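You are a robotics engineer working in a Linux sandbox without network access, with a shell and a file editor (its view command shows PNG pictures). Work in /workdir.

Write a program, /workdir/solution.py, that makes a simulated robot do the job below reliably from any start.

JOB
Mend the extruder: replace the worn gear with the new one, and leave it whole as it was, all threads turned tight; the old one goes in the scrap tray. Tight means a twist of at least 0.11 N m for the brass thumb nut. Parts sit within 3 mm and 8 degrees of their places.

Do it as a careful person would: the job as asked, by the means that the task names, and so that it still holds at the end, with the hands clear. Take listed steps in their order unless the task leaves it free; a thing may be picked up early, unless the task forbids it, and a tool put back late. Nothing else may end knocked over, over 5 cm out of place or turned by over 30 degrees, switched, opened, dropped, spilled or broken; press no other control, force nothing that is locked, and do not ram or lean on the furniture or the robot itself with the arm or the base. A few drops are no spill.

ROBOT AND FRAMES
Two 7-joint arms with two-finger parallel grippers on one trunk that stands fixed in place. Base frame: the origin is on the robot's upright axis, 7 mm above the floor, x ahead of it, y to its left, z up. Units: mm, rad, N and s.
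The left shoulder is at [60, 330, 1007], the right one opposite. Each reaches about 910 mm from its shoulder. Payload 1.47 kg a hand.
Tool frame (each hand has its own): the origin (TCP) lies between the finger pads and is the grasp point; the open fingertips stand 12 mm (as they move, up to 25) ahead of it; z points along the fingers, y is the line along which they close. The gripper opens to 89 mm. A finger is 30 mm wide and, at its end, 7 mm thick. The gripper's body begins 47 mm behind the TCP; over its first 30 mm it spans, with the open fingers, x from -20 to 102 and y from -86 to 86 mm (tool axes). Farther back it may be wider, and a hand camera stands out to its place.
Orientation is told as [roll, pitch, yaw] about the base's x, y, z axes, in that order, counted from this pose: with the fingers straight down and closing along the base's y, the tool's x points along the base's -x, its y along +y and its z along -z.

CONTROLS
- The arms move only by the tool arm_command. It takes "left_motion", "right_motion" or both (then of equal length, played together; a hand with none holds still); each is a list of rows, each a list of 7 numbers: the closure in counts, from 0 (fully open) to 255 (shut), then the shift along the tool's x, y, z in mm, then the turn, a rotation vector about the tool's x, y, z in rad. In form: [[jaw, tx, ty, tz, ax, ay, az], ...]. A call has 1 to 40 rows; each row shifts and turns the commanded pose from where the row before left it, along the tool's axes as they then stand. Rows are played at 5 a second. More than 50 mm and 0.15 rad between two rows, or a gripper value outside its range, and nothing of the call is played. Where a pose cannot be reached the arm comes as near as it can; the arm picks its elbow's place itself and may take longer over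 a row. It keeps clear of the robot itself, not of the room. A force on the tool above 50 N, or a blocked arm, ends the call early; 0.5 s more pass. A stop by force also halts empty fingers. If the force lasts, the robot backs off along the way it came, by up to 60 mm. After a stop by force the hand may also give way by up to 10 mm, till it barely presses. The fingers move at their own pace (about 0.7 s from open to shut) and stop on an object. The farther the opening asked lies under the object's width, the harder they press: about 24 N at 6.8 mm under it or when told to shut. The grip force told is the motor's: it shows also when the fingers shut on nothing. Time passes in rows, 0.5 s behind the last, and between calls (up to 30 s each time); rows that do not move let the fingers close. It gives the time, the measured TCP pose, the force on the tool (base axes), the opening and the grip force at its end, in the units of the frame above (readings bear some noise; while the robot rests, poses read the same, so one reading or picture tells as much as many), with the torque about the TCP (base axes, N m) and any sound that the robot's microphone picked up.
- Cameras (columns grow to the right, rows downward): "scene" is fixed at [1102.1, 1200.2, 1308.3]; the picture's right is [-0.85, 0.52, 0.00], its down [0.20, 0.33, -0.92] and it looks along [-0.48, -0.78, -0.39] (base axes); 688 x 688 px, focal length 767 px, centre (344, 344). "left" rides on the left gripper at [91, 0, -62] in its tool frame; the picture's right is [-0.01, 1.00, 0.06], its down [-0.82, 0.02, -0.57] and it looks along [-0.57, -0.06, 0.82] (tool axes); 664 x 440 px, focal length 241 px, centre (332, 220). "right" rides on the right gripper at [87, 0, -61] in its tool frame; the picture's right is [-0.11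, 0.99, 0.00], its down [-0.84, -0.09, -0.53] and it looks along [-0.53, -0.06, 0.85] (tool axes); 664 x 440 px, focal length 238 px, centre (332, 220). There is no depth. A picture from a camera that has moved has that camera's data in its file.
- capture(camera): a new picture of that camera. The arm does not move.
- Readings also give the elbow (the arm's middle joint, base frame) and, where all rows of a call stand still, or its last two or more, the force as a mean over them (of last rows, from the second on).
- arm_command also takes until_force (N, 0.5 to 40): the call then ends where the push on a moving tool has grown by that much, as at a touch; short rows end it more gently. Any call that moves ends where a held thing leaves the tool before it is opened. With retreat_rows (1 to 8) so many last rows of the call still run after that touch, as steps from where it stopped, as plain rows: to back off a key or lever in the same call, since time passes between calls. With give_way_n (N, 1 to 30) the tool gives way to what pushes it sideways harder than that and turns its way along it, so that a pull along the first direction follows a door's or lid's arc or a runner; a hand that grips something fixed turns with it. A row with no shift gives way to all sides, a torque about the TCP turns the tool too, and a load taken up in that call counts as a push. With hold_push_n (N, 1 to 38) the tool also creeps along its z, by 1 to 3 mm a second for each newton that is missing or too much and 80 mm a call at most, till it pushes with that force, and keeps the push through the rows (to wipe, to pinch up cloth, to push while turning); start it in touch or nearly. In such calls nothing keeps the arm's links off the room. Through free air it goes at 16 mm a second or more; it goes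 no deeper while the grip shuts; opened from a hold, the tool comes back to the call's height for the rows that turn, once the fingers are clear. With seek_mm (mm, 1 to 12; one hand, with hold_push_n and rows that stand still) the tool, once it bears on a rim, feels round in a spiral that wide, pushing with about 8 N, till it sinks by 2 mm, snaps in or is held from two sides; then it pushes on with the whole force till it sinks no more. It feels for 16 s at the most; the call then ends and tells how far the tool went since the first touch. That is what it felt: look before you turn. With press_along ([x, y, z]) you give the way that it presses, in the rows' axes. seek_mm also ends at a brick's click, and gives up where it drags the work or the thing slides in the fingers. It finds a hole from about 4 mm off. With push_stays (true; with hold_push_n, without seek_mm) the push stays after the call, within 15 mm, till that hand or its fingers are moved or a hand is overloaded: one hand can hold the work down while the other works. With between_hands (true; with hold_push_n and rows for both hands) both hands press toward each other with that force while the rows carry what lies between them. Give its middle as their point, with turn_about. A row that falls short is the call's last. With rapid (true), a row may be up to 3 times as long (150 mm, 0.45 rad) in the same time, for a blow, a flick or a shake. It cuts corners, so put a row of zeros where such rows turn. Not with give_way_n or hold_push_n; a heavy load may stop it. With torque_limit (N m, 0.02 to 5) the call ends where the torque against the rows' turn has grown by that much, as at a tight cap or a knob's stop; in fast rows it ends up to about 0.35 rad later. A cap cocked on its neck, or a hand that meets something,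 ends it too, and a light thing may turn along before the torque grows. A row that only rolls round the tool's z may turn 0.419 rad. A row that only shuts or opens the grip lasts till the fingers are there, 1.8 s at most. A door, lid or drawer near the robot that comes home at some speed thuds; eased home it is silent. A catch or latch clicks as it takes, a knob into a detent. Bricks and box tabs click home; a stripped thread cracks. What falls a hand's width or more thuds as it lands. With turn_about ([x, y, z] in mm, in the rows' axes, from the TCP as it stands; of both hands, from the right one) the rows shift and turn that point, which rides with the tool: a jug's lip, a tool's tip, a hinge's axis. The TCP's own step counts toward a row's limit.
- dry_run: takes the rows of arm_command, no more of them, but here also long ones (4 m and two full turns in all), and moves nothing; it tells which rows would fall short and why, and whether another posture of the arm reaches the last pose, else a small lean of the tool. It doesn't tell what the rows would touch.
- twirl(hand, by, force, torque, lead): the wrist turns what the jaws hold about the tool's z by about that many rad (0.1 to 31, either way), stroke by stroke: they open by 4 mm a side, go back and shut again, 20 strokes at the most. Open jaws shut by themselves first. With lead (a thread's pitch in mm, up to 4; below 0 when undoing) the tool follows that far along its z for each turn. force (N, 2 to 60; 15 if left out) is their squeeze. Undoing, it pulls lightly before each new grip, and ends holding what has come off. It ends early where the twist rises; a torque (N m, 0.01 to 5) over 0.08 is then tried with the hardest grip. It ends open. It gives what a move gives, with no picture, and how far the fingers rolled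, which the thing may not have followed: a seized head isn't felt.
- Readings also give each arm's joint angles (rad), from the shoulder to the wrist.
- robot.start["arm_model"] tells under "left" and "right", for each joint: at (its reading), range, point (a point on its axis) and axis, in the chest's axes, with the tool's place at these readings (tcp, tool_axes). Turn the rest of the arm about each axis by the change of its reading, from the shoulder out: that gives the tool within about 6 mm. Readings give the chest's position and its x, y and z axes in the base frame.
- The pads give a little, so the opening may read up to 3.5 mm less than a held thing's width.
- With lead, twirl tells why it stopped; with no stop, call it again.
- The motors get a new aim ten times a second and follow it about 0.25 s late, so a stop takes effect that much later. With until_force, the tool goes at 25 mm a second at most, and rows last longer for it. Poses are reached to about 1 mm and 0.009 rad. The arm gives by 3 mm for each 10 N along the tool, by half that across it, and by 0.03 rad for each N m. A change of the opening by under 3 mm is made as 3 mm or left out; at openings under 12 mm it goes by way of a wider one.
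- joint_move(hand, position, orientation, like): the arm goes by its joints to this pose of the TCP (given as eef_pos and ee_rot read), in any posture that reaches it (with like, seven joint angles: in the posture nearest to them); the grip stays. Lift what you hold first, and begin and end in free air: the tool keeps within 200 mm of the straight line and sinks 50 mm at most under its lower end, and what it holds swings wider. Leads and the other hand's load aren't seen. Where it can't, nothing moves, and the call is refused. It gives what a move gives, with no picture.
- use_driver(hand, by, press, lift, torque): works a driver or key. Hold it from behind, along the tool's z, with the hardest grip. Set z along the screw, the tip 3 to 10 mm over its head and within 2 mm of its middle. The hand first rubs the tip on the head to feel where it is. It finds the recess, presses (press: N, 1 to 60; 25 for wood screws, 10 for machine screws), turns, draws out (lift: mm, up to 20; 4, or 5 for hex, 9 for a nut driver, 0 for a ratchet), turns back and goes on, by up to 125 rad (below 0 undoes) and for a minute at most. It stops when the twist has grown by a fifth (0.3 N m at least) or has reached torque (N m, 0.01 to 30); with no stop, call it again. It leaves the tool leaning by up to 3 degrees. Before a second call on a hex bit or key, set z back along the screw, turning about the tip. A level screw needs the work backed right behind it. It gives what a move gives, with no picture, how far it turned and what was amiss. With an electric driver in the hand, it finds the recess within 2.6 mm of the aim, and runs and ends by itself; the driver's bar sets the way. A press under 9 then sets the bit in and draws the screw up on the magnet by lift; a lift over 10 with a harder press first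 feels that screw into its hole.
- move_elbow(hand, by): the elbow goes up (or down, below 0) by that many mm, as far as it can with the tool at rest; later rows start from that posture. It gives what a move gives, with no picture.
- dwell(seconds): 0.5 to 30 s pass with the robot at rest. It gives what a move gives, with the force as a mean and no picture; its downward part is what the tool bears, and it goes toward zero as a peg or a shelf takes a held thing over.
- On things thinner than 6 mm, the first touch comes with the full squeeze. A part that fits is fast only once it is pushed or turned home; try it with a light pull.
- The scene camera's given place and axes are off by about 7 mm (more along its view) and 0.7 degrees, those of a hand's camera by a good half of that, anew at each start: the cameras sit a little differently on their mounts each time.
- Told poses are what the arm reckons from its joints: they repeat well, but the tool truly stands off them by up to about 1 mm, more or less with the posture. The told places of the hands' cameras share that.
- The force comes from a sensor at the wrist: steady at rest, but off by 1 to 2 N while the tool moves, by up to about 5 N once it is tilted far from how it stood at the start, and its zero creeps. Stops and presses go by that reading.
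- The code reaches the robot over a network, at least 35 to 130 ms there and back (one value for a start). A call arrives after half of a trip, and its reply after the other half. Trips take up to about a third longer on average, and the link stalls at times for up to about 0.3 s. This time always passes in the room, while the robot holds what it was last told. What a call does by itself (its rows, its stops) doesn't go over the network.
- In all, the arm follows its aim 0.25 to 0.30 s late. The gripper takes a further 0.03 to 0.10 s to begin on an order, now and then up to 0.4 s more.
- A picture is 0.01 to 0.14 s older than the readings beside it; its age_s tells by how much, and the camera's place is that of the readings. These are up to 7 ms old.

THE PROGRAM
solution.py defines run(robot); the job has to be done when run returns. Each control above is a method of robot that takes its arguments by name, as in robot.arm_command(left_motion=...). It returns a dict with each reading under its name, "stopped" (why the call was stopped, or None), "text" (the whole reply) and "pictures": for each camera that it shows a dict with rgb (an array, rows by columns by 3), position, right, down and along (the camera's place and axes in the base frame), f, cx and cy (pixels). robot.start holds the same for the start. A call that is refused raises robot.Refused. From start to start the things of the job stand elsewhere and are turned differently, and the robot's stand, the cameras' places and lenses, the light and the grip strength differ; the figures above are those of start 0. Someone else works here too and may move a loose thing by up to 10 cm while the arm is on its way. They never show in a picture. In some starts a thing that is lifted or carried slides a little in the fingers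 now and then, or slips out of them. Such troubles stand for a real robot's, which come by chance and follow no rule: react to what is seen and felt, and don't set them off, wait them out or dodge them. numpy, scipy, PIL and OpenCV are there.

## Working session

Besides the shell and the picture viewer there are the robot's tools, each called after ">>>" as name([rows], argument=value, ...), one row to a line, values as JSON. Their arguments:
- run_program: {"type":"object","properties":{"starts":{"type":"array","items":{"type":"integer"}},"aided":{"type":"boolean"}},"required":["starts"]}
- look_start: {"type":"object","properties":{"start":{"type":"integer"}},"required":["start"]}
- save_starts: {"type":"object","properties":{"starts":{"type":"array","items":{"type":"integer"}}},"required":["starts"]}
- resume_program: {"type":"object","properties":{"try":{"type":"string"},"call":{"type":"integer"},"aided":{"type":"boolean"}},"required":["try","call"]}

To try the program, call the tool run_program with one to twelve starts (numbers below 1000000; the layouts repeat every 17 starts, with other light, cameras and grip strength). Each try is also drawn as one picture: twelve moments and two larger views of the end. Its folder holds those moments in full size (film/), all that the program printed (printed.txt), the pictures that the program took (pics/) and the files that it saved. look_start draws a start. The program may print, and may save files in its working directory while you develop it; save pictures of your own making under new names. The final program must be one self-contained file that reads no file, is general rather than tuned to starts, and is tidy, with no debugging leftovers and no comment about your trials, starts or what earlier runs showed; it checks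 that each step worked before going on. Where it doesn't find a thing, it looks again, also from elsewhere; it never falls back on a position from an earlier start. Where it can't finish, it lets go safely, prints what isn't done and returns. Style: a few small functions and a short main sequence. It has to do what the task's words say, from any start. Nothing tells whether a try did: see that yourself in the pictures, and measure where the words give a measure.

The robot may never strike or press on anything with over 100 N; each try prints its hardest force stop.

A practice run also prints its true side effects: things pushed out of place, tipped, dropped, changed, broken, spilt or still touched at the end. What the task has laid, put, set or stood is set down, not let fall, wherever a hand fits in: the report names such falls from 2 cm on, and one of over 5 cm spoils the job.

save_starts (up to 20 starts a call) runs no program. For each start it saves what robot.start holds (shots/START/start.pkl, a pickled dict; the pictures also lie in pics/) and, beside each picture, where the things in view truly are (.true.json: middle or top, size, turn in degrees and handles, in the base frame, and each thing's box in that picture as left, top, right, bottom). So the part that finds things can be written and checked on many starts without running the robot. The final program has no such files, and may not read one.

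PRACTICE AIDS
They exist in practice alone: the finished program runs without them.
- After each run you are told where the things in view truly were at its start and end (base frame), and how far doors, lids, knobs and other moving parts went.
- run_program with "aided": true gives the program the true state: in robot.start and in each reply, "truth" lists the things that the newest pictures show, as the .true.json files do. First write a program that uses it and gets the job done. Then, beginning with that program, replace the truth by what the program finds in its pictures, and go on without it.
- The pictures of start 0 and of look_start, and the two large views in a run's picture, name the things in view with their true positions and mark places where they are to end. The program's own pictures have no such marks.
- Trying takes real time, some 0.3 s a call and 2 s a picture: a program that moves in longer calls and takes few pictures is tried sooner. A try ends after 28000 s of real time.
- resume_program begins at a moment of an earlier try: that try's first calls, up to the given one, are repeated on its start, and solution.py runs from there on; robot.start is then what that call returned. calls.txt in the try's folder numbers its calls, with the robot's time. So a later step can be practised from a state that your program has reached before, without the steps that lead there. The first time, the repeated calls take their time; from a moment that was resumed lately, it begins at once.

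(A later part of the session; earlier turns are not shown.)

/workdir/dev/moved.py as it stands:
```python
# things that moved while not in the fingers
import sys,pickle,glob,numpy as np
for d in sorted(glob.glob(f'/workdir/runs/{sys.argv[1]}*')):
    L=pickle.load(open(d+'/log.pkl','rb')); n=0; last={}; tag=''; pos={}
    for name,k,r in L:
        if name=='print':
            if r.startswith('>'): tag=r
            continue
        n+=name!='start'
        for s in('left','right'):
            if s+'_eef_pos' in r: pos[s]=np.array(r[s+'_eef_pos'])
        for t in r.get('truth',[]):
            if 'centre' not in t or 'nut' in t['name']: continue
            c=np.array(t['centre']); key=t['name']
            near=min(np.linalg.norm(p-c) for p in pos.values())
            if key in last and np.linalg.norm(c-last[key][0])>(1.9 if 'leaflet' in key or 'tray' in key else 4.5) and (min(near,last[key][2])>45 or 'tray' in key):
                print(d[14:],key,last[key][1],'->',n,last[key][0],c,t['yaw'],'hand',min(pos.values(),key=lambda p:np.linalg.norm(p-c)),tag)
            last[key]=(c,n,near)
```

>>> run_program(starts=[0,2,4,8,9,12,14,15,16,18,20,23], aided=true)

```text
start 0: the program ran to its end; ended at 1027 s after 340 calls; force stops 0; side effects: none; picture: runs/016_start0/film.png
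truly, at the start (base frame, mm): extruder middle [623.0, 396.0, 907.0], turned -89.0 degrees; new gear middle [636.0, -90.0, 865.0], turned -30.0 degrees; gear cover middle [623.0, 396.0, 922.0], turned -89.0 degrees; finned cooler middle [623.0, 396.0, 936.0], turned -89.0 degrees; cooling fan middle [623.0, 396.0, 948.0], turned -89.0 degrees; brass thumb nut middle [604.0, 415.0, 961.0], turned 116.0 degrees; brass thumb nut middle [643.0, 378.0, 961.0], turned 53.0 degrees; scrap tray top [616.0, 90.0, 857.0], turned -101.0 degrees; scrap tray middle [616.0, 90.0, 874.0], turned -101.0 degrees; spares tray middle [631.0, -77.0, 868.0], turned -103.0 degrees
truly, at the end (base frame, mm): extruder middle [622.0, 397.0, 907.0], turned -88.0 degrees; gear cover middle [621.0, 397.0, 922.0], turned -89.0 degrees; finned cooler middle [622.0, 396.0, 936.0], turned -88.0 degrees; cooling fan middle [622.0, 398.0, 948.0], turned -88.0 degrees; brass thumb nut middle [602.0, 415.0, 960.0], turned -127.0 degrees; brass thumb nut middle [641.0, 379.0, 960.0], turned 178.0 degrees; worn gear middle [609.0, 91.0, 865.0], turned 178.0 degrees; scrap tray top [616.0, 90.0, 857.0], turned -101.0 degrees
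truly, parts that move: reflow hot plate start key slides from 0 (shut) to 3 (open) mm: -0 at the start, -0 to -0 on the way, -0 at the end; brass wool slides from 0 (shut) to 10 (open) mm: -0 at the start, -0 to -0 on the way, -0 at the end; hot air gun trigger slides from 0 (shut) to 9 (open) mm: -0 at the start, -0 to -0 on the way, -0 at the end

start 2: the program ran to its end; ended at 1138 s after 377 calls; force stops 0; side effects: none; picture: runs/016_start2/film.png
truly, at the start (base frame, mm): extruder middle [701.0, 186.0, 917.0], turned -96.0 degrees; new gear middle [627.0, -235.0, 875.0], turned -88.0 degrees; gear cover middle [701.0, 186.0, 931.0], turned -96.0 degrees; finned cooler middle [701.0, 186.0, 946.0], turned -96.0 degrees; cooling fan middle [701.0, 186.0, 957.0], turned -96.0 degrees; brass thumb nut middle [685.0, 207.0, 969.0], turned -96.0 degrees; brass thumb nut middle [718.0, 166.0, 969.0], turned -34.0 degrees; scrap tray top [658.0, -53.0, 868.0], turned -81.0 degrees; scrap tray middle [658.0, -53.0, 885.0], turned -81.0 degrees; spares tray middle [641.0, -219.0, 878.0], turned -92.0 degrees
truly, at the end (base frame, mm): extruder middle [686.0, 188.0, 917.0], turned -93.0 degrees; gear cover middle [687.0, 187.0, 931.0], turned -93.0 degrees; finned cooler middle [686.0, 187.0, 946.0], turned -93.0 degrees; cooling fan middle [686.0, 188.0, 957.0], turned -93.0 degrees; brass thumb nut middle [669.0, 207.0, 969.0], turned -79.0 degrees; brass thumb nut middle [704.0, 168.0, 969.0], turned 164.0 degrees; worn gear middle [653.0, -56.0, 876.0], turned -57.0 degrees; scrap tray top [659.0, -53.0, 868.0], turned -81.0 degrees
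truly, parts that move: reflow hot plate start key slides from 0 (shut) to 3 (open) mm: -0 at the start, -0 to -0 on the way, -0 at the end; brass wool slides from 0 (shut) to 10 (open) mm: -0 at the start, -0 to -0 on the way, -0 at the end; hot air gun trigger slides from 0 (shut) to 9 (open) mm: -0 at the start, -0 to -0 on the way, -0 at the end
[197] Trying again: the new gear is no longer there.

start 4: the program ran to its end; ended at 1017 s after 356 calls; force stops 0; side effects: none; picture: runs/016_start4/film.png
truly, at the start (base frame, mm): extruder middle [617.0, 193.0, 915.0], turned 180.0 degrees; new gear middle [622.0, -88.0, 875.0], turned -28.0 degrees; gear cover middle [617.0, 193.0, 929.0], turned 180.0 degrees; finned cooler middle [617.0, 193.0, 942.0], turned 180.0 degrees; cooling fan middle [617.0, 193.0, 953.0], turned 180.0 degrees; brass thumb nut middle [635.0, 211.0, 965.0], turned -73.0 degrees; brass thumb nut middle [599.0, 176.0, 965.0], turned 104.0 degrees; scrap tray top [561.0, -288.0, 868.0], turned -86.0 degrees; spares tray middle [620.0, -99.0, 878.0], turned -87.0 degrees; scrap tray middle [561.0, -288.0, 885.0], turned -86.0 degrees
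truly, at the end (base frame, mm): extruder middle [616.0, 195.0, 915.0], turned 179.0 degrees; gear cover middle [616.0, 195.0, 929.0], turned 178.0 degrees; finned cooler middle [615.0, 196.0, 942.0], turned 179.0 degrees; cooling fan middle [616.0, 195.0, 953.0], turned 179.0 degrees; brass thumb nut middle [634.0, 213.0, 964.0], turned 89.0 degrees; brass thumb nut middle [598.0, 177.0, 964.0], turned 75.0 degrees; worn gear middle [556.0, -289.0, 876.0], turned -1.0 degrees; scrap tray top [561.0, -288.0, 868.0], turned -86.0 degrees; scrap tray middle [561.0, -288.0, 885.0], turned -86.0 degrees; extruder leaflet middle [649.0, 578.0, 996.0], turned -93.0 degrees
truly, parts that move: reflow hot plate start key slides from 0 (shut) to 3 (open) mm: -0 at the start, -0 to -0 on the way, -0 at the end; brass wool slides from 0 (shut) to 10 (open) mm: -0 at the start, -0 to -0 on the way, -0 at the end; hot air gun trigger slides from 0 (shut) to 9 (open) mm: -0 at the start, -0 to -0 on the way, -0 at the end

start 8: the program ran to its end; ended at 1113 s after 335 calls; force stops 0; side effects: none; picture: runs/016_start8/film.png
truly, at the start (base frame, mm): extruder middle [612.0, 165.0, 908.0], turned -145.0 degrees; new gear middle [572.0, -13.0, 867.0], turned -118.0 degrees; gear cover middle [612.0, 165.0, 922.0], turned -145.0 degrees; finned cooler middle [612.0, 165.0, 936.0], turned -145.0 degrees; cooling fan middle [612.0, 165.0, 947.0], turned -145.0 degrees; brass thumb nut middle [616.0, 190.0, 959.0], turned 111.0 degrees; brass thumb nut middle [607.0, 139.0, 959.0], turned -145.0 degrees; scrap tray top [557.0, -180.0, 859.0], turned -83.0 degrees; scrap tray middle [557.0, -180.0, 874.0], turned -83.0 degrees; spares tray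 middle [593.0, 1.0, 870.0], turned -93.0 degrees
truly, at the end (base frame, mm): extruder middle [609.0, 165.0, 908.0], turned -146.0 degrees; gear cover middle [609.0, 165.0, 922.0], turned -146.0 degrees; finned cooler middle [610.0, 165.0, 936.0], turned -146.0 degrees; cooling fan middle [609.0, 165.0, 947.0], turned -145.0 degrees; brass thumb nut middle [614.0, 190.0, 959.0], turned 53.0 degrees; brass thumb nut middle [604.0, 139.0, 959.0], turned 161.0 degrees; worn gear middle [554.0, -184.0, 867.0], turned -49.0 degrees; scrap tray top [557.0, -180.0, 859.0], turned -83.0 degrees; scrap tray middle [557.0, -180.0, 874.0], turned -83.0 degrees; extruder leaflet middle [576.0, 726.0, 982.0], turned -88.0 degrees
truly, parts that move: reflow hot plate start key slides from 0 (shut) to 3 (open) mm: -0 at the start, -0 to -0 on the way, -0 at the end; brass wool slides from 0 (shut) to 10 (open) mm: -0 at the start, -0 to -0 on the way, -0 at the end; hot air gun trigger slides from 0 (shut) to 9 (open) mm: -0 at the start, -0 to -0 on the way, -0 at the end

start 9: the program ran to its end; ended at 1068 s after 334 calls; force stops 0; side effects: none; picture: runs/016_start9/film.png
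truly, at the start (base frame, mm): extruder middle [592.0, 210.0, 907.0], turned -159.0 degrees; new gear middle [571.0, 7.0, 865.0], turned -69.0 degrees; gear cover middle [592.0, 210.0, 922.0], turned -159.0 degrees; finned cooler middle [592.0, 210.0, 936.0], turned -159.0 degrees; cooling fan middle [592.0, 210.0, 948.0], turned -159.0 degrees; brass thumb nut middle [603.0, 234.0, 960.0], turned -159.0 degrees; brass thumb nut middle [581.0, 186.0, 960.0], turned -159.0 degrees; scrap tray top [537.0, -213.0, 858.0], turned -140.0 degrees; spares tray middle [576.0, -10.0, 868.0], turned -106.0 degrees; scrap tray middle [537.0, -213.0, 873.0], turned -140.0 degrees; pasted board middle [721.0, 416.0, 856.0], turned -56.0 degrees; sleeved wire on its holder middle [694.0, -179.0, 864.0], turned -117.0 degrees; reflow hot plate start key middle [769.0, 272.0, 879.0], slid to -0.0 (shut 0.0, open 3.0); extruder leaflet middle [599.0, 694.0, 989.0], turned -94.0 degrees
truly, at the end (base frame, mm): extruder middle [593.0, 211.0, 907.0], turned -158.0 degrees; gear cover middle [594.0, 211.0, 922.0], turned -157.0 degrees; finned cooler middle [594.0, 210.0, 936.0], turned -158.0 degrees; cooling fan middle [594.0, 211.0, 948.0], turned -158.0 degrees; brass thumb nut middle [603.0, 235.0, 960.0], turned 125.0 degrees; brass thumb nut middle [583.0, 186.0, 960.0], turned 133.0 degrees; worn gear middle [530.0, -219.0, 865.0], turned -158.0 degrees; scrap tray top [537.0, -213.0, 858.0], turned -140.0 degrees; scrap tray middle [537.0, -213.0, 873.0], turned -140.0 degrees; rechargeable battery middle [657.0, -502.0, 878.0], turned -33.0 degrees; extruder leaflet middle [599.0, 694.0, 989.0], turned -94.0 degrees
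truly, parts that move: reflow hot plate start key slides from 0 (shut) to 3 (open) mm: -0 at the start, -0 to -0 on the way, -0 at the end; brass wool slides from 0 (shut) to 10 (open) mm: -0 at the start, -0 to -0 on the way, -0 at the end; hot air gun trigger slides from 0 (shut) to 9 (open) mm: -0 at the start, -0 to -0 on the way, -0 at the end

start 12: the program ran to its end; ended at 1078 s after 366 calls; force stops 0; side effects: none; picture: runs/016_start12/film.png
truly, at the start (base frame, mm): extruder middle [621.0, 69.0, 921.0], turned -49.0 degrees; new gear middle [624.0, -247.0, 881.0], turned -154.0 degrees; gear cover middle [621.0, 69.0, 935.0], turned -49.0 degrees; finned cooler middle [621.0, 69.0, 949.0], turned -49.0 degrees; cooling fan middle [621.0, 69.0, 960.0], turned -49.0 degrees; brass thumb nut middle [595.0, 71.0, 972.0], turned -93.0 degrees; brass thumb nut middle [646.0, 68.0, 972.0], turned 108.0 degrees; scrap tray top [631.0, -90.0, 874.0], turned -74.0 degrees; scrap tray middle [631.0, -90.0, 890.0], turned -74.0 degrees; spares tray middle [627.0, -231.0, 884.0], turned -72.0 degrees
truly, at the end (base frame, mm): extruder middle [622.0, 70.0, 921.0], turned -47.0 degrees; gear cover middle [622.0, 69.0, 935.0], turned -47.0 degrees; finned cooler middle [622.0, 69.0, 949.0], turned -47.0 degrees; cooling fan middle [622.0, 70.0, 960.0], turned -47.0 degrees; brass thumb nut middle [596.0, 71.0, 971.0], turned -45.0 degrees; brass thumb nut middle [648.0, 69.0, 971.0], turned -25.0 degrees; worn gear middle [626.0, -94.0, 881.0], turned -163.0 degrees; scrap tray top [632.0, -90.0, 874.0], turned -74.0 degrees; extruder leaflet middle [562.0, 612.0, 1011.0], turned -85.0 degrees; spares tray middle [627.0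, -231.0, 884.0], turned -72.0 degrees
truly, parts that move: reflow hot plate start key slides from 0 (shut) to 3 (open) mm: -0 at the start, -0 to -0 on the way, -0 at the end; brass wool slides from 0 (shut) to 10 (open) mm: -0 at the start, -0 to -0 on the way, -0 at the end; hot air gun trigger slides from 0 (shut) to 9 (open) mm: -0 at the start, -0 to -0 on the way, -0 at the end
[76] Trying again: the fan slipped out of the fingers.

start 14: the program ran to its end; ended at 1063 s after 335 calls; force stops 0; side effects: none; picture: runs/016_start14/film.png
truly, at the start (base frame, mm): extruder middle [546.0, 239.0, 911.0], turned -125.0 degrees; new gear middle [572.0, 6.0, 872.0], turned 75.0 degrees; gear cover middle [546.0, 239.0, 925.0], turned -125.0 degrees; finned cooler middle [546.0, 239.0, 939.0], turned -125.0 degrees; cooling fan middle [546.0, 240.0, 950.0], turned -125.0 degrees; brass thumb nut middle [541.0, 265.0, 961.0], turned -125.0 degrees; brass thumb nut middle [550.0, 214.0, 962.0], turned 126.0 degrees; scrap tray top [568.0, -164.0, 864.0], turned -104.0 degrees; spares tray middle [573.0, -15.0, 874.0], turned -103.0 degrees; scrap tray middle [568.0, -164.0, 880.0], turned -104.0 degrees
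truly, at the end (base frame, mm): extruder middle [543.0, 240.0, 911.0], turned -125.0 degrees; gear cover middle [542.0, 240.0, 925.0], turned -125.0 degrees; finned cooler middle [542.0, 240.0, 939.0], turned -125.0 degrees; cooling fan middle [543.0, 240.0, 950.0], turned -126.0 degrees; brass thumb nut middle [538.0, 265.0, 961.0], turned 135.0 degrees; brass thumb nut middle [547.0, 215.0, 961.0], turned -159.0 degrees; worn gear middle [565.0, -167.0, 872.0], turned -148.0 degrees; scrap tray top [568.0, -163.0, 864.0], turned -104.0 degrees; extruder leaflet middle [529.0, 705.0, 991.0], turned -89.0 degrees; scrap tray middle [568.0, -163.0, 880.0], turned -104.0 degrees
truly, parts that move: reflow hot plate start key slides from 0 (shut) to 3 (open) mm: -0 at the start, -0 to -0 on the way, -0 at the end; brass wool slides from 0 (shut) to 10 (open) mm: -0 at the start, -0 to -0 on the way, -0 at the end; hot air gun trigger slides from 0 (shut) to 9 (open) mm: -0 at the start, -0 to -0 on the way, -0 at the end

start 15: the program ran to its end; ended at 1268 s after 399 calls; force stops 0; side effects: none; picture: runs/016_start15/film.png
truly, at the start (base frame, mm): extruder middle [694.0, 273.0, 912.0], turned -88.0 degrees; new gear middle [640.0, 65.0, 873.0], turned -102.0 degrees; gear cover middle [694.0, 273.0, 926.0], turned -88.0 degrees; finned cooler middle [694.0, 273.0, 940.0], turned -88.0 degrees; cooling fan middle [694.0, 273.0, 951.0], turned -88.0 degrees; brass thumb nut middle [676.0, 290.0, 963.0], turned 26.0 degrees; brass thumb nut middle [713.0, 255.0, 962.0], turned -88.0 degrees; scrap tray top [672.0, -191.0, 866.0], turned -104.0 degrees
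truly, at the end (base frame, mm): extruder middle [688.0, 276.0, 912.0], turned -85.0 degrees; gear cover middle [688.0, 277.0, 926.0], turned -84.0 degrees; finned cooler middle [688.0, 277.0, 940.0], turned -85.0 degrees; cooling fan middle [688.0, 277.0, 951.0], turned -85.0 degrees; brass thumb nut middle [669.0, 293.0, 962.0], turned -137.0 degrees; brass thumb nut middle [708.0, 260.0, 962.0], turned -31.0 degrees; worn gear middle [667.0, -194.0, 873.0], turned 164.0 degrees; scrap tray top [672.0, -191.0, 866.0], turned -104.0 degrees
truly, parts that move: reflow hot plate start key slides from 0 (shut) to 3 (open) mm: -0 at the start, -0 to -0 on the way, -0 at the end; brass wool slides from 0 (shut) to 10 (open) mm: -0 at the start, -0 to -0 on the way, -0 at the end; hot glue gun trigger slides from 0 (shut) to 9 (open) mm: -0 at the start, -0 to -0 on the way, -0 at the end; glue gun switch turns from -7 (shut) to 7 (open) degrees: -7 at the start, -7 to -7 on the way, -7 at the end; bench drawer marked pliers slides from 0 (shut) to 464 (open) mm: 0 at the start, 0 to 0 on the way, 0 at the end; hot air gun trigger slides from 0 (shut) to 9 (open) mm: -0 at the start, -0 to -0 on the way, -0 at the end
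[218] Trying again: the cooler slipped out of the fingers.
[236] Trying again: the cooler had to be slid clear.
[264] Trying again: the cooler did not go on.

start 16: the program ran to its end; ended at 1112 s after 341 calls; force stops 0; side effects: none; picture: runs/016_start16/film.png
truly, at the start (base frame, mm): extruder middle [651.0, 221.0, 909.0], turned -37.0 degrees; new gear middle [568.0, -196.0, 868.0], turned -71.0 degrees; gear cover middle [651.0, 221.0, 923.0], turned -37.0 degrees; finned cooler middle [651.0, 221.0, 937.0], turned -37.0 degrees; cooling fan middle [651.0, 221.0, 948.0], turned -37.0 degrees; brass thumb nut middle [625.0, 218.0, 960.0], turned -37.0 degrees; brass thumb nut middle [677.0, 225.0, 960.0], turned -37.0 degrees; scrap tray top [577.0, -30.0, 860.0], turned -110.0 degrees; scrap tray middle [577.0, -30.0, 876.0], turned -110.0 degrees; spares tray middle [566.0, -179.0, 871.0], turned -114.0 degrees
truly, at the end (base frame, mm): extruder middle [649.0, 222.0, 909.0], turned -38.0 degrees; gear cover middle [650.0, 223.0, 923.0], turned -38.0 degrees; finned cooler middle [649.0, 223.0, 937.0], turned -38.0 degrees; cooling fan middle [650.0, 222.0, 948.0], turned -38.0 degrees; brass thumb nut middle [623.0, 219.0, 960.0], turned -46.0 degrees; brass thumb nut middle [675.0, 225.0, 960.0], turned -35.0 degrees; worn gear middle [569.0, -29.0, 868.0], turned 168.0 degrees; scrap tray top [577.0, -30.0, 860.0], turned -110.0 degrees; spares tray middle [566.0, -179.0, 871.0], turned -114.0 degrees
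truly, parts that move: reflow hot plate start key slides from 0 (shut) to 3 (open) mm: -0 at the start, -0 to -0 on the way, -0 at the end; brass wool slides from 0 (shut) to 10 (open) mm: -0 at the start, -0 to -0 on the way, -0 at the end; hot air gun trigger slides from 0 (shut) to 9 (open) mm: -0 at the start, -0 to -0 on the way, -0 at the end

start 18: the program ran to its end; ended at 1189 s after 352 calls; force stops 0; side effects: none; picture: runs/016_start18/film.png
truly, at the start (base frame, mm): extruder middle [573.0, 242.0, 922.0], turned -94.0 degrees; new gear middle [583.0, -117.0, 880.0], turned 140.0 degrees; gear cover middle [573.0, 242.0, 936.0], turned -94.0 degrees; finned cooler middle [573.0, 242.0, 951.0], turned -94.0 degrees; cooling fan middle [573.0, 242.0, 962.0], turned -94.0 degrees; brass thumb nut middle [556.0, 262.0, 974.0], turned -94.0 degrees; brass thumb nut middle [591.0, 221.0, 974.0], turned 66.0 degrees; scrap tray top [568.0, 60.0, 873.0], turned -96.0 degrees; scrap tray middle [568.0, 60.0, 889.0], turned -96.0 degrees; spares tray middle [593.0, -93.0, 883.0], turned -78.0 degrees
truly, at the end (base frame, mm): extruder middle [559.0, 240.0, 922.0], turned -94.0 degrees; gear cover middle [558.0, 241.0, 936.0], turned -94.0 degrees; finned cooler middle [558.0, 240.0, 951.0], turned -94.0 degrees; cooling fan middle [558.0, 241.0, 962.0], turned -94.0 degrees; brass thumb nut middle [541.0, 260.0, 974.0], turned 177.0 degrees; brass thumb nut middle [576.0, 220.0, 974.0], turned 157.0 degrees; worn gear middle [559.0, 61.0, 880.0], turned -179.0 degrees; scrap tray top [568.0, 60.0, 873.0], turned -96.0 degrees
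truly, parts that move: reflow hot plate start key slides from 0 (shut) to 3 (open) mm: -0 at the start, -0 to -0 on the way, -0 at the end; brass wool slides from 0 (shut) to 10 (open) mm: -0 at the start, -0 to -0 on the way, -0 at the end; hot air gun trigger slides from 0 (shut) to 9 (open) mm: -0 at the start, -0 to -0 on the way, -0 at the end
[132] Trying again: the new gear is out of the left hand's reach.
[220] Trying again: the cooler is no longer there.

start 20: the program ran to its end; ended at 1141 s after 354 calls; force stops 0; side effects: none; picture: runs/016_start20/film.png
truly, at the start (base frame, mm): extruder middle [619.0, 115.0, 922.0], turned -105.0 degrees; new gear middle [543.0, -65.0, 881.0], turned -125.0 degrees; gear cover middle [619.0, 115.0, 936.0], turned -105.0 degrees; finned cooler middle [619.0, 115.0, 950.0], turned -105.0 degrees; cooling fan middle [619.0, 115.0, 961.0], turned -105.0 degrees; brass thumb nut middle [606.0, 137.0, 974.0], turned 142.0 degrees; brass thumb nut middle [632.0, 92.0, 973.0], turned 151.0 degrees; scrap tray top [599.0, -230.0, 874.0], turned -86.0 degrees; spares tray middle [568.0, -48.0, 885.0], turned -63.0 degrees; scrap tray middle [599.0, -230.0, 891.0], turned -86.0 degrees
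truly, at the end (base frame, mm): extruder middle [613.0, 120.0, 922.0], turned -100.0 degrees; gear cover middle [614.0, 121.0, 936.0], turned -100.0 degrees; finned cooler middle [614.0, 121.0, 950.0], turned -100.0 degrees; cooling fan middle [613.0, 121.0, 961.0], turned -100.0 degrees; brass thumb nut middle [598.0, 142.0, 973.0], turned 152.0 degrees; brass thumb nut middle [628.0, 99.0, 973.0], turned -178.0 degrees; worn gear middle [595.0, -232.0, 882.0], turned -56.0 degrees; scrap tray top [599.0, -230.0, 874.0], turned -86.0 degrees; extruder leaflet middle [612.0, 583.0, 1011.0], turned -89.0 degrees; scrap tray middle [599.0, -230.0, 891.0], turned -86.0 degrees
truly, parts that move: reflow hot plate start key slides from 0 (shut) to 3 (open) mm: -0 at the start, -0 to -0 on the way, -0 at the end; brass wool slides from 0 (shut) to 10 (open) mm: -0 at the start, -0 to -0 on the way, -0 at the end; hot air gun trigger slides from 0 (shut) to 9 (open) mm: -0 at the start, -0 to -0 on the way, -0 at the end
[175] Trying again: the new gear had to be slid clear.

start 23: the program ran to its end; ended at 1234 s after 339 calls; force stops 0; side effects: none; picture: runs/016_start23/film.png
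truly, at the start (base frame, mm): extruder middle [576.0, 132.0, 914.0], turned -57.0 degrees; new gear middle [545.0, -54.0, 875.0], turned -57.0 degrees; gear cover middle [576.0, 132.0, 928.0], turned -57.0 degrees; finned cooler middle [576.0, 132.0, 942.0], turned -57.0 degrees; cooling fan middle [576.0, 132.0, 953.0], turned -57.0 degrees; brass thumb nut middle [551.0, 137.0, 964.0], turned -57.0 degrees; brass thumb nut middle [601.0, 127.0, 965.0], turned -94.0 degrees; scrap tray top [566.0, -225.0, 868.0], turned -102.0 degrees; spares tray middle [537.0, -66.0, 879.0], turned -81.0 degrees; scrap tray middle [566.0, -225.0, 883.0], turned -102.0 degrees
truly, at the end (base frame, mm): extruder middle [575.0, 134.0, 914.0], turned -59.0 degrees; gear cover middle [575.0, 133.0, 928.0], turned -59.0 degrees; finned cooler middle [576.0, 135.0, 942.0], turned -59.0 degrees; cooling fan middle [575.0, 134.0, 953.0], turned -59.0 degrees; brass thumb nut middle [550.0, 140.0, 964.0], turned -162.0 degrees; brass thumb nut middle [600.0, 128.0, 964.0], turned -25.0 degrees; worn gear middle [563.0, -226.0, 875.0], turned -100.0 degrees; scrap tray top [567.0, -225.0, 868.0], turned -102.0 degrees; extruder leaflet middle [506.0, 676.0, 1001.0], turned -86.0 degrees; scrap tray middle [567.0, -225.0, 883.0], turned -102.0 degrees; pasted board middle [671.0, 389.0, 866.0], turned -51.0 degrees
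truly, parts that move: reflow hot plate start key slides from 0 (shut) to 3 (open) mm: -0 at the start, -0 to -0 on the way, -0 at the end; brass wool slides from 0 (shut) to 10 (open) mm: -0 at the start, -0 to -0 on the way, -0 at the end; hot air gun trigger slides from 0 (shut) to 9 (open) mm: -0 at the start, -0 to -0 on the way, -0 at the end
```

```bash
cd /workdir; ls runs/016_start18 /tmp/set_* /tmp/maps* 2>&1 | head -30; python3 dev/moved.py 016; awk -F'[][]' '$2>=205 && $2<=290' runs/016_start15/trace.txt | cut -c1-150
```

```text
/tmp/maps_015.pkl
/tmp/set_015_start0.pkl
/tmp/set_015_start1.pkl
/tmp/set_015_start10.pkl
/tmp/set_015_start11.pkl
/tmp/set_015_start12.pkl
/tmp/set_015_start13.pkl
/tmp/set_015_start2.pkl
/tmp/set_015_start3.pkl
/tmp/set_015_start5.pkl
/tmp/set_015_start6.pkl
/tmp/set_015_start7.pkl
/tmp/set_015_start9.pkl

runs/016_start18:
calls.txt
film
film.png
log.pkl
pics
printed.txt
solution.py
trace.txt
016_start15 gear cover 358 -> 359 [694. 273. 926.] [689. 273. 926.] -85.0 hand [670.1 289.4 986.3] > straight_over:left
016_start15 finned cooler 358 -> 359 [694. 273. 940.] [689. 274. 940.] -86.0 hand [670.1 289.4 986.3] > straight_over:left
016_start18 finned cooler 217 -> 218 [480. 380. 875.] [482. 433. 875.] -12.0 hand [477.2 380.1 934.2] > straight_over:left
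016_start18 extruder 239 -> 240 [570. 241. 922.] [561. 239. 922.] -95.0 hand [559.8 239.7 968.4] > straight_over:left
016_start2 new gear 194 -> 195 [586.  51. 871.] [643.  52. 871.] -54.0 hand [585.3  52.6 932.6] > straight_over:left
016_start20 extruder 287 -> 288 [618. 115. 922.] [614. 118. 922.] -101.0 hand [599.9 140.2 999.9] > straight_over:left
016_start20 new gear 287 -> 288 [618. 114. 935.] [614. 118. 935.] -57.0 hand [599.9 140.2 999.9] > straight_over:left
016_start20 gear cover 287 -> 288 [618. 114. 936.] [614. 118. 936.] -101.0 hand [599.9 140.2 999.9] > straight_over:left
016_start20 finned cooler 287 -> 288 [618. 115. 950.] [614. 119. 950.] -102.0 hand [599.9 140.2 999.9] > straight_over:left
016_start20 cooling fan 287 -> 288 [617. 115. 961.] [614. 119. 961.] -101.0 hand [599.9 140.2 999.9] > straight_over:left
[205] < best_grip:left:cooler 1.79 0
[205] > locate:left:cooler
[208]    find spares tray False [660.1  57.6] w 94.7 m 0.18 err [-2.9 -0.4] dz 14.3 yaw 0.2 tilt 0
[208]    find cooler True [616.1 157. ] w 46.8 m 0.90 err [0.1 1. ] dz 0.3 yaw -0.5 tilt 0
[208]    find cooler True [616.1 157. ] w 46.8 m 0.90 err [0.1 1. ] dz 0.3 yaw -0.4 tilt 0
[208] > pick:left:cooler
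[208] < best_grip:left:cooler 1.78 0
[208] > straight_over:left
[213]    find cooler True [616.2 156.1] w 46.8 m 0.68 err [0.2 0.1] dz 0.3 yaw 0.1 tilt 0
[213]    find cooler True [616.2 156.1] w 46.8 m 0.68 err [0.2 0.1] dz 0.3 yaw 0.2 tilt 0
[218]   KEY heard thud
[218]   STOP stopped in row 4 (left hand): the held thing left the tool; the commanded pose is now the measured one
[218] Trying again: the cooler slipped out of the fingers.
[219] > put_on:cooler
[220] < best_grip:left:cooler 3.21 9
[220] > locate:left:cooler
[223]    find cooler True [656.3 173.2] w 46.8 m 0.70 err [6.3 4.2] dz 7.8 yaw -0.7 tilt 0
[223]    find cooler True [650.1 169.3] w 46.8 m 0.68 err [0.1 0.3] dz 0.3 yaw 0.2 tilt 0
[223]    find cooler False [674.2 243.7] w 46.8 m 0.00 err [24.2 74.7] dz 72.5 yaw -24.4 tilt 0
[223]    find cooler False [674.2 243.7] w 46.8 m 0.02 err [24.2 74.7] dz 100.6 yaw -24.4 tilt 0
[223] > pick:left:cooler
[223] < best_grip:left:cooler 0.5 -5
[223] > straight_over:left
[228]    find cooler True [649.1 168.9] w 46.8 m 0.47 err [-0.9 -0.1] dz 0.3 yaw -0.3 tilt 0
[228]    find cooler True [649.2 169. ] w 46.8 m 0.46 err [-0.8 -0. ] dz 0.3 yaw -0.3 tilt 0
[236] Trying again: the cooler had to be slid clear.
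[236] > put_on:cooler
[238] < best_grip:left:cooler 0.48 0
[238] > locate:left:cooler
[241]    find spares tray True [660.1  59.8] w 96.3 m 0.90 err [-2.9  1.8] dz 14.3 yaw -0.0 tilt 0
[241]    find cooler True [629.2 155.9] w 46.8 m 0.74 err [-3.8 -4.1] dz 0.3 yaw 0.3 tilt 0
[241]    find cooler True [629.2 155.9] w 46.8 m 0.74 err [-3.8 -4.1] dz 0.3 yaw 0.3 tilt 0
[241] > pick:left:cooler
[241] < best_grip:left:cooler 0.5 0
[241] > straight_over:left
[246]    find cooler True [625.8 154.2] w 46.8 m 0.40 err [-7.2 -5.8] dz 0.3 yaw 0.1 tilt 0
[246]    find cooler True [625.9 154.3] w 46.8 m 0.43 err [-7.1 -5.7] dz 0.3 yaw 0.7 tilt 0
[255]    find extruder True [695.5 272.8] w 121.8 m 0.64 err [1.5 0.8] dz 0.3 yaw 0.1 tilt 0
[257]    met 33.6 short of aim
[258]   KEY the left tool went since the first touch [-4.9, 1.3, -0.4]
[259] > lay_aside:cooler
[259] < free_spot:cooler [616. 156.] -4.49
[259] > set_down:left:cooler
[259] > straight_over:left
[262]    met 5.8 short of aim
[264] Trying again: the cooler did not go on.
[264] > put_on:cooler
[265] < best_grip:left:cooler 1.79 0
[265] > locate:left:cooler
[268]    find spares tray False [660.1  59.8] w 96.3 m 0.07 err [-2.9  1.8] dz 14.3 yaw -0.0 tilt 0
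[268]    find cooler True [613.  167.1] w 46.8 m 0.92 err [0.  0.1] dz 0.3 yaw -0.3 tilt 0
[268]    find cooler True [613.  167.1] w 46.8 m 0.92 err [0.  0.1] dz 0.3 yaw -0.3 tilt 0
[268] > pick:left:cooler
[268] < best_grip:left:cooler 1.8 0
[268] > straight_over:left
[273]    find cooler True [613.1 166.2] w 46.8 m 0.83 err [ 0.1 -0.8] dz 0.3 yaw -0.4 tilt 0
[273]    find cooler True [613.1 166.2] w 46.8 m 0.83 err [ 0.1 -0.8] dz 0.3 yaw -0.4 tilt 0
[281]    find extruder True [695.5 272.8] w 121.8 m 0.64 err [1.5 0.8] dz 0.3 yaw 0.2 tilt 0
[285]    met 32.5 short of aim
[286]   KEY the left tool went since the first touch [-1.0, 0.1, -27.8]
[286]   STOP stopped in row 3 (left hand): it sank and bears again, or is held from two sides; the commanded pose is now the measured one
[288] > put_on:fan
[290] < best_grip:left:fan -2.82 0
[290] > locate:left:fan
```

View /workdir/runs/016_start18/film.png

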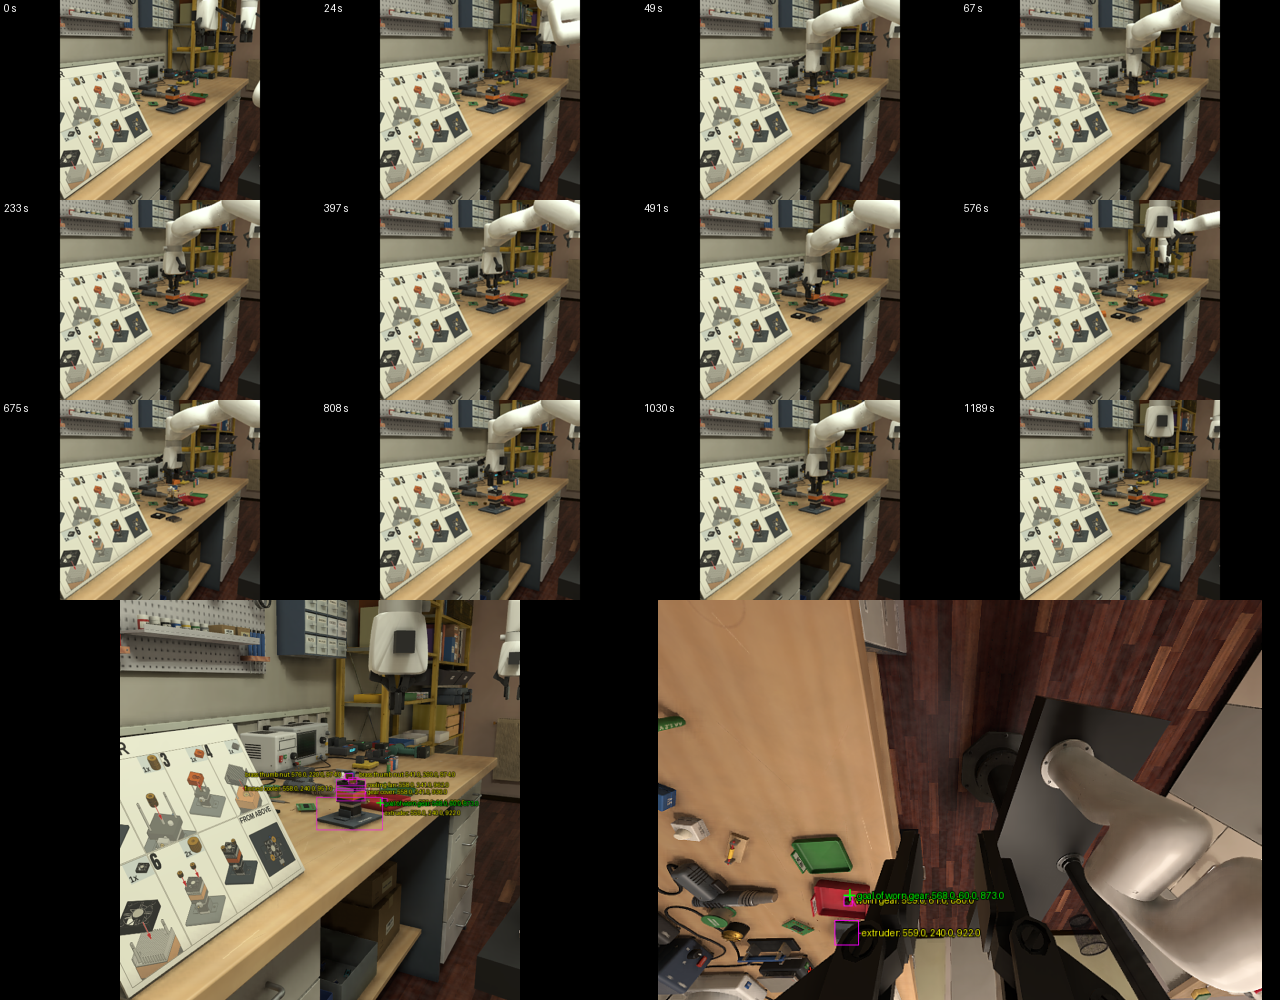

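```bash
cd /workdir; ls; ls dev; cat dev/build.sh; wc -l dev/p_*.py; cat dev/p_hand.py
```

```text
dev
out
pics
runs
shots
solution.py
start0
base.py
build.sh
calls.py
col.py
data.py
ed.py
held.py
lay.pkl
lib.py
maps.py
mkmaps.py
mkset.py
mont.py
moved.py
ov2.py
overview.py
p_aided.py
p_hand.py
p_job.py
p_log.py
p_see.py
replay.py
show.py
sol_015.py
sol_016.py
t1.py
t2.py
t3.py
t4.py
t5.py
t6.py
cd /workdir; cat dev/p_hand.py dev/p_see.py dev/p_job.py $1 > solution.py; python3 -c "
import runpy; runpy.run_path('solution.py')"; wc -l solution.py
  338 dev/p_aided.py
  179 dev/p_hand.py
  559 dev/p_job.py
   75 dev/p_log.py
  190 dev/p_see.py
 1341 total
"""Swap the extruder's worn gear for the new one.

The thumb nuts, fan, cooler and cover are laid on bare bench, the worn gear goes in the scrap tray,
and the stack is built up again on the new gear. Things are found in the hand cameras' pictures.
"""

from dataclasses import dataclass, field, replace

import cv2
import numpy as np
from scipy import ndimage, stats
from scipy.optimize import least_squares
from scipy.spatial.transform import Rotation

PI = np.pi
UP = np.array([0.0, 0.0, 1.0])


class Failed(Exception):
    """The job cannot go on."""


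    """A step went amiss and is worth another go."""


def turned(yaw):
    return Rotation.from_euler("z", yaw).as_matrix()


def heading(yaw):
    return np.stack([np.cos(yaw), np.sin(yaw)], -1)


def wrap(angle, period=2 * PI):
    return (angle + period / 2) % period - period / 2


def gap(a, b):
    return np.linalg.norm(np.asarray(a)[..., :2] - np.asarray(b)[..., :2], axis=-1)


# ---------------------------------------------------------------- hands

FINGERS_DOWN = np.diag([-1.0, 1.0, -1.0])
ARM, WRIST_OUT, WRIST_UP = 640.0, 76.0, 246.5
WRIST_LIMIT = PI - 0.4
# Wrist rolls that put the hand's camera toward the shoulder, to the right, and away from the shoulder.
INWARD, RIGHTWARD, OUTWARD = -WRIST_LIMIT, PI / 2 - WRIST_LIMIT, PI - WRIST_LIMIT
STILL = [[0] * 6]


def tip_length(width):
    """How far the fingertips stand ahead of the TCP at this opening."""
    return np.interp(width, [0, 15, 37, 54, 72, 89], [25, 26, 25.2, 23, 18.8, 12.7])


class Hand:
    """One arm, worked with the fingers straight down."""

    def __init__(self, robot, side):
        self.robot, self.side, self.last = robot, side, robot.start
        self.shoulder = np.add(robot.start["chest position"], robot.start["arm_model"][side]["point"][0])
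        self.jaw, self.holding, self.mount = 0, None, np.zeros(6)
        self.aim, self.aim_axes = self.pos, self.axes

    def read(self, name):
        return np.array(self.last[f"{self.side}_{name}"])

    @property
    def pos(self):
        return self.read("eef_pos")

    @property
    def axes(self):
        return Rotation.from_euler("xyz", self.read("ee_rot")).as_matrix() @ FINGERS_DOWN

    @property
    def yaw(self):
        return self.read("ee_rot")[2]

    def bearing(self, xy):
        xy = np.asarray(xy)
        return np.arctan2(xy[..., 1] - self.shoulder[1], xy[..., 0] - self.shoulder[0])

    def spare(self, xy, z):
        """How much farther out than xy the TCP could go at height z."""
        return np.sqrt(ARM**2 - (z + WRIST_UP - self.shoulder[2]) ** 2) + WRIST_OUT - gap(xy, self.shoulder)

    def within_reach(self, xy, z):
        return np.append(xy[:2] + min(0.0, self.spare(xy, z)) * heading(self.bearing(xy)), z)

    def wrist(self, xy, yaw):
        """The wrist's roll from the middle of its range for this yaw at this place."""
        return wrap(yaw - self.bearing(xy) + PI)

    def facing(self, xy, wrist):
        return self.bearing(xy) + wrist - PI

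    def note(self, reply, free=False):
        """Take a reply in, keep track of the commanded pose and of what is held, and return why it stopped."""
        self.last = reply
        short = any("out of reach" in key for key in reply)
        share = 0.5 if free and not short and not reply["stopped"] else 1.0
        off = Rotation.from_matrix(self.axes @ self.aim_axes.T).as_rotvec()
        self.aim = self.aim + share * (self.pos - self.aim)
        self.aim_axes = Rotation.from_rotvec(share * off).as_matrix() @ self.aim_axes
        if self.holding:
            self.holding.xy, self.holding.yaw = self.pos[:2], self.yaw + self.holding.twist
            if self.read("width") < self.holding.width - 6 or self.read("grip_force") < 3:
                name, self.holding = self.holding.name, None
                raise Again(f"the {name} slipped out of the fingers")
        if short:
            raise Again(f"the {self.side} arm fell short")
        return reply["stopped"]

    def play(self, rows, free=False, **how):
        rows = [[self.jaw, *map(float, row)] for row in rows]
        return self.note(self.robot.arm_command(**{self.side + "_motion": rows}, **how), free)

    def move(self, pos, yaw=None, step=35, **how):
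        """Go straight to pos, rolling the way the wrist allows; returns why it stopped, if it did."""
        pos, start = np.array(pos, float), self.aim
        level = self.aim_axes @ FINGERS_DOWN
        now, turn = np.arctan2(level[1, 0], level[0, 0]), 0.0
        if yaw is not None:
            roll = self.read("joint angles")[6] * (1 if self.side == "left" else -1)
            roll += wrap(self.wrist(start, now) - roll)
            turn = self.wrist(pos, yaw) - roll + self.bearing(pos) - self.bearing(start)
        count = int(max(np.linalg.norm(pos - start) / step, abs(turn) / 0.13)) + 1
        for first in range(0, count, 40):
            rows = []
            for done in np.arange(first + 1, min(first + 40, count) + 1) / count:
                to, axes = start + done * (pos - start), turned(now + done * turn) @ FINGERS_DOWN
                roll = Rotation.from_matrix(self.aim_axes.T @ axes).as_rotvec()
                rows.append([*(self.aim_axes.T @ (to - self.aim)), *roll])
                self.aim, self.aim_axes = to, axes
            if self.play(rows, free=True, **how):
                return self.last["stopped"]
        return None

    def go(self, pos, yaw=None, exact=False):
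        """Move through free air."""
        for _ in range(3 if exact else 1):
            if self.move(pos, yaw):
                raise Again(f"the {self.side} hand was stopped on its way")
            if gap(self.pos, pos) < 0.6 and (yaw is None or abs(wrap(self.yaw - yaw)) < 0.006):
                return

    def feel(self, z, force=4.0):
        """Go straight up or down to z; True if something was met first."""
        return bool(self.move([*self.aim[:2], z], step=4.5, until_force=force))

    def lower(self, z):
        if self.feel(z, 6):
            raise Again(f"the {self.side} hand met something on its way down")

    def open(self, width):
        self.holding = None
        self.jaw = int(np.clip((89.8 - width) / 0.355, 0, 255))
        self.play(STILL, free=True)

    def shut(self):
        self.jaw = 255
        self.play(STILL)
        return self.read("width")

    def twirl(self, **how):
        stop = self.note(self.robot.twirl(hand=self.side, **how))
        self.jaw = 255 if self.read("grip_force") > 3 else int((89.8 - self.read("width")) / 0.355)
        return stop or ""

    def look(self):
        """A view from the hand at rest, blanked out from the row where a held part begins."""
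        self.note(self.robot.dwell(seconds=0.5), free=True)
        view = View(self.robot.capture(camera=self.side)["pictures"][self.side], self.mount)
        if self.holding:
            view.rgb[int(view.project(self.pos + self.axes @ [self.holding.width / 2 + 4, 0, 34])[1]) :] = 0
        return view
```

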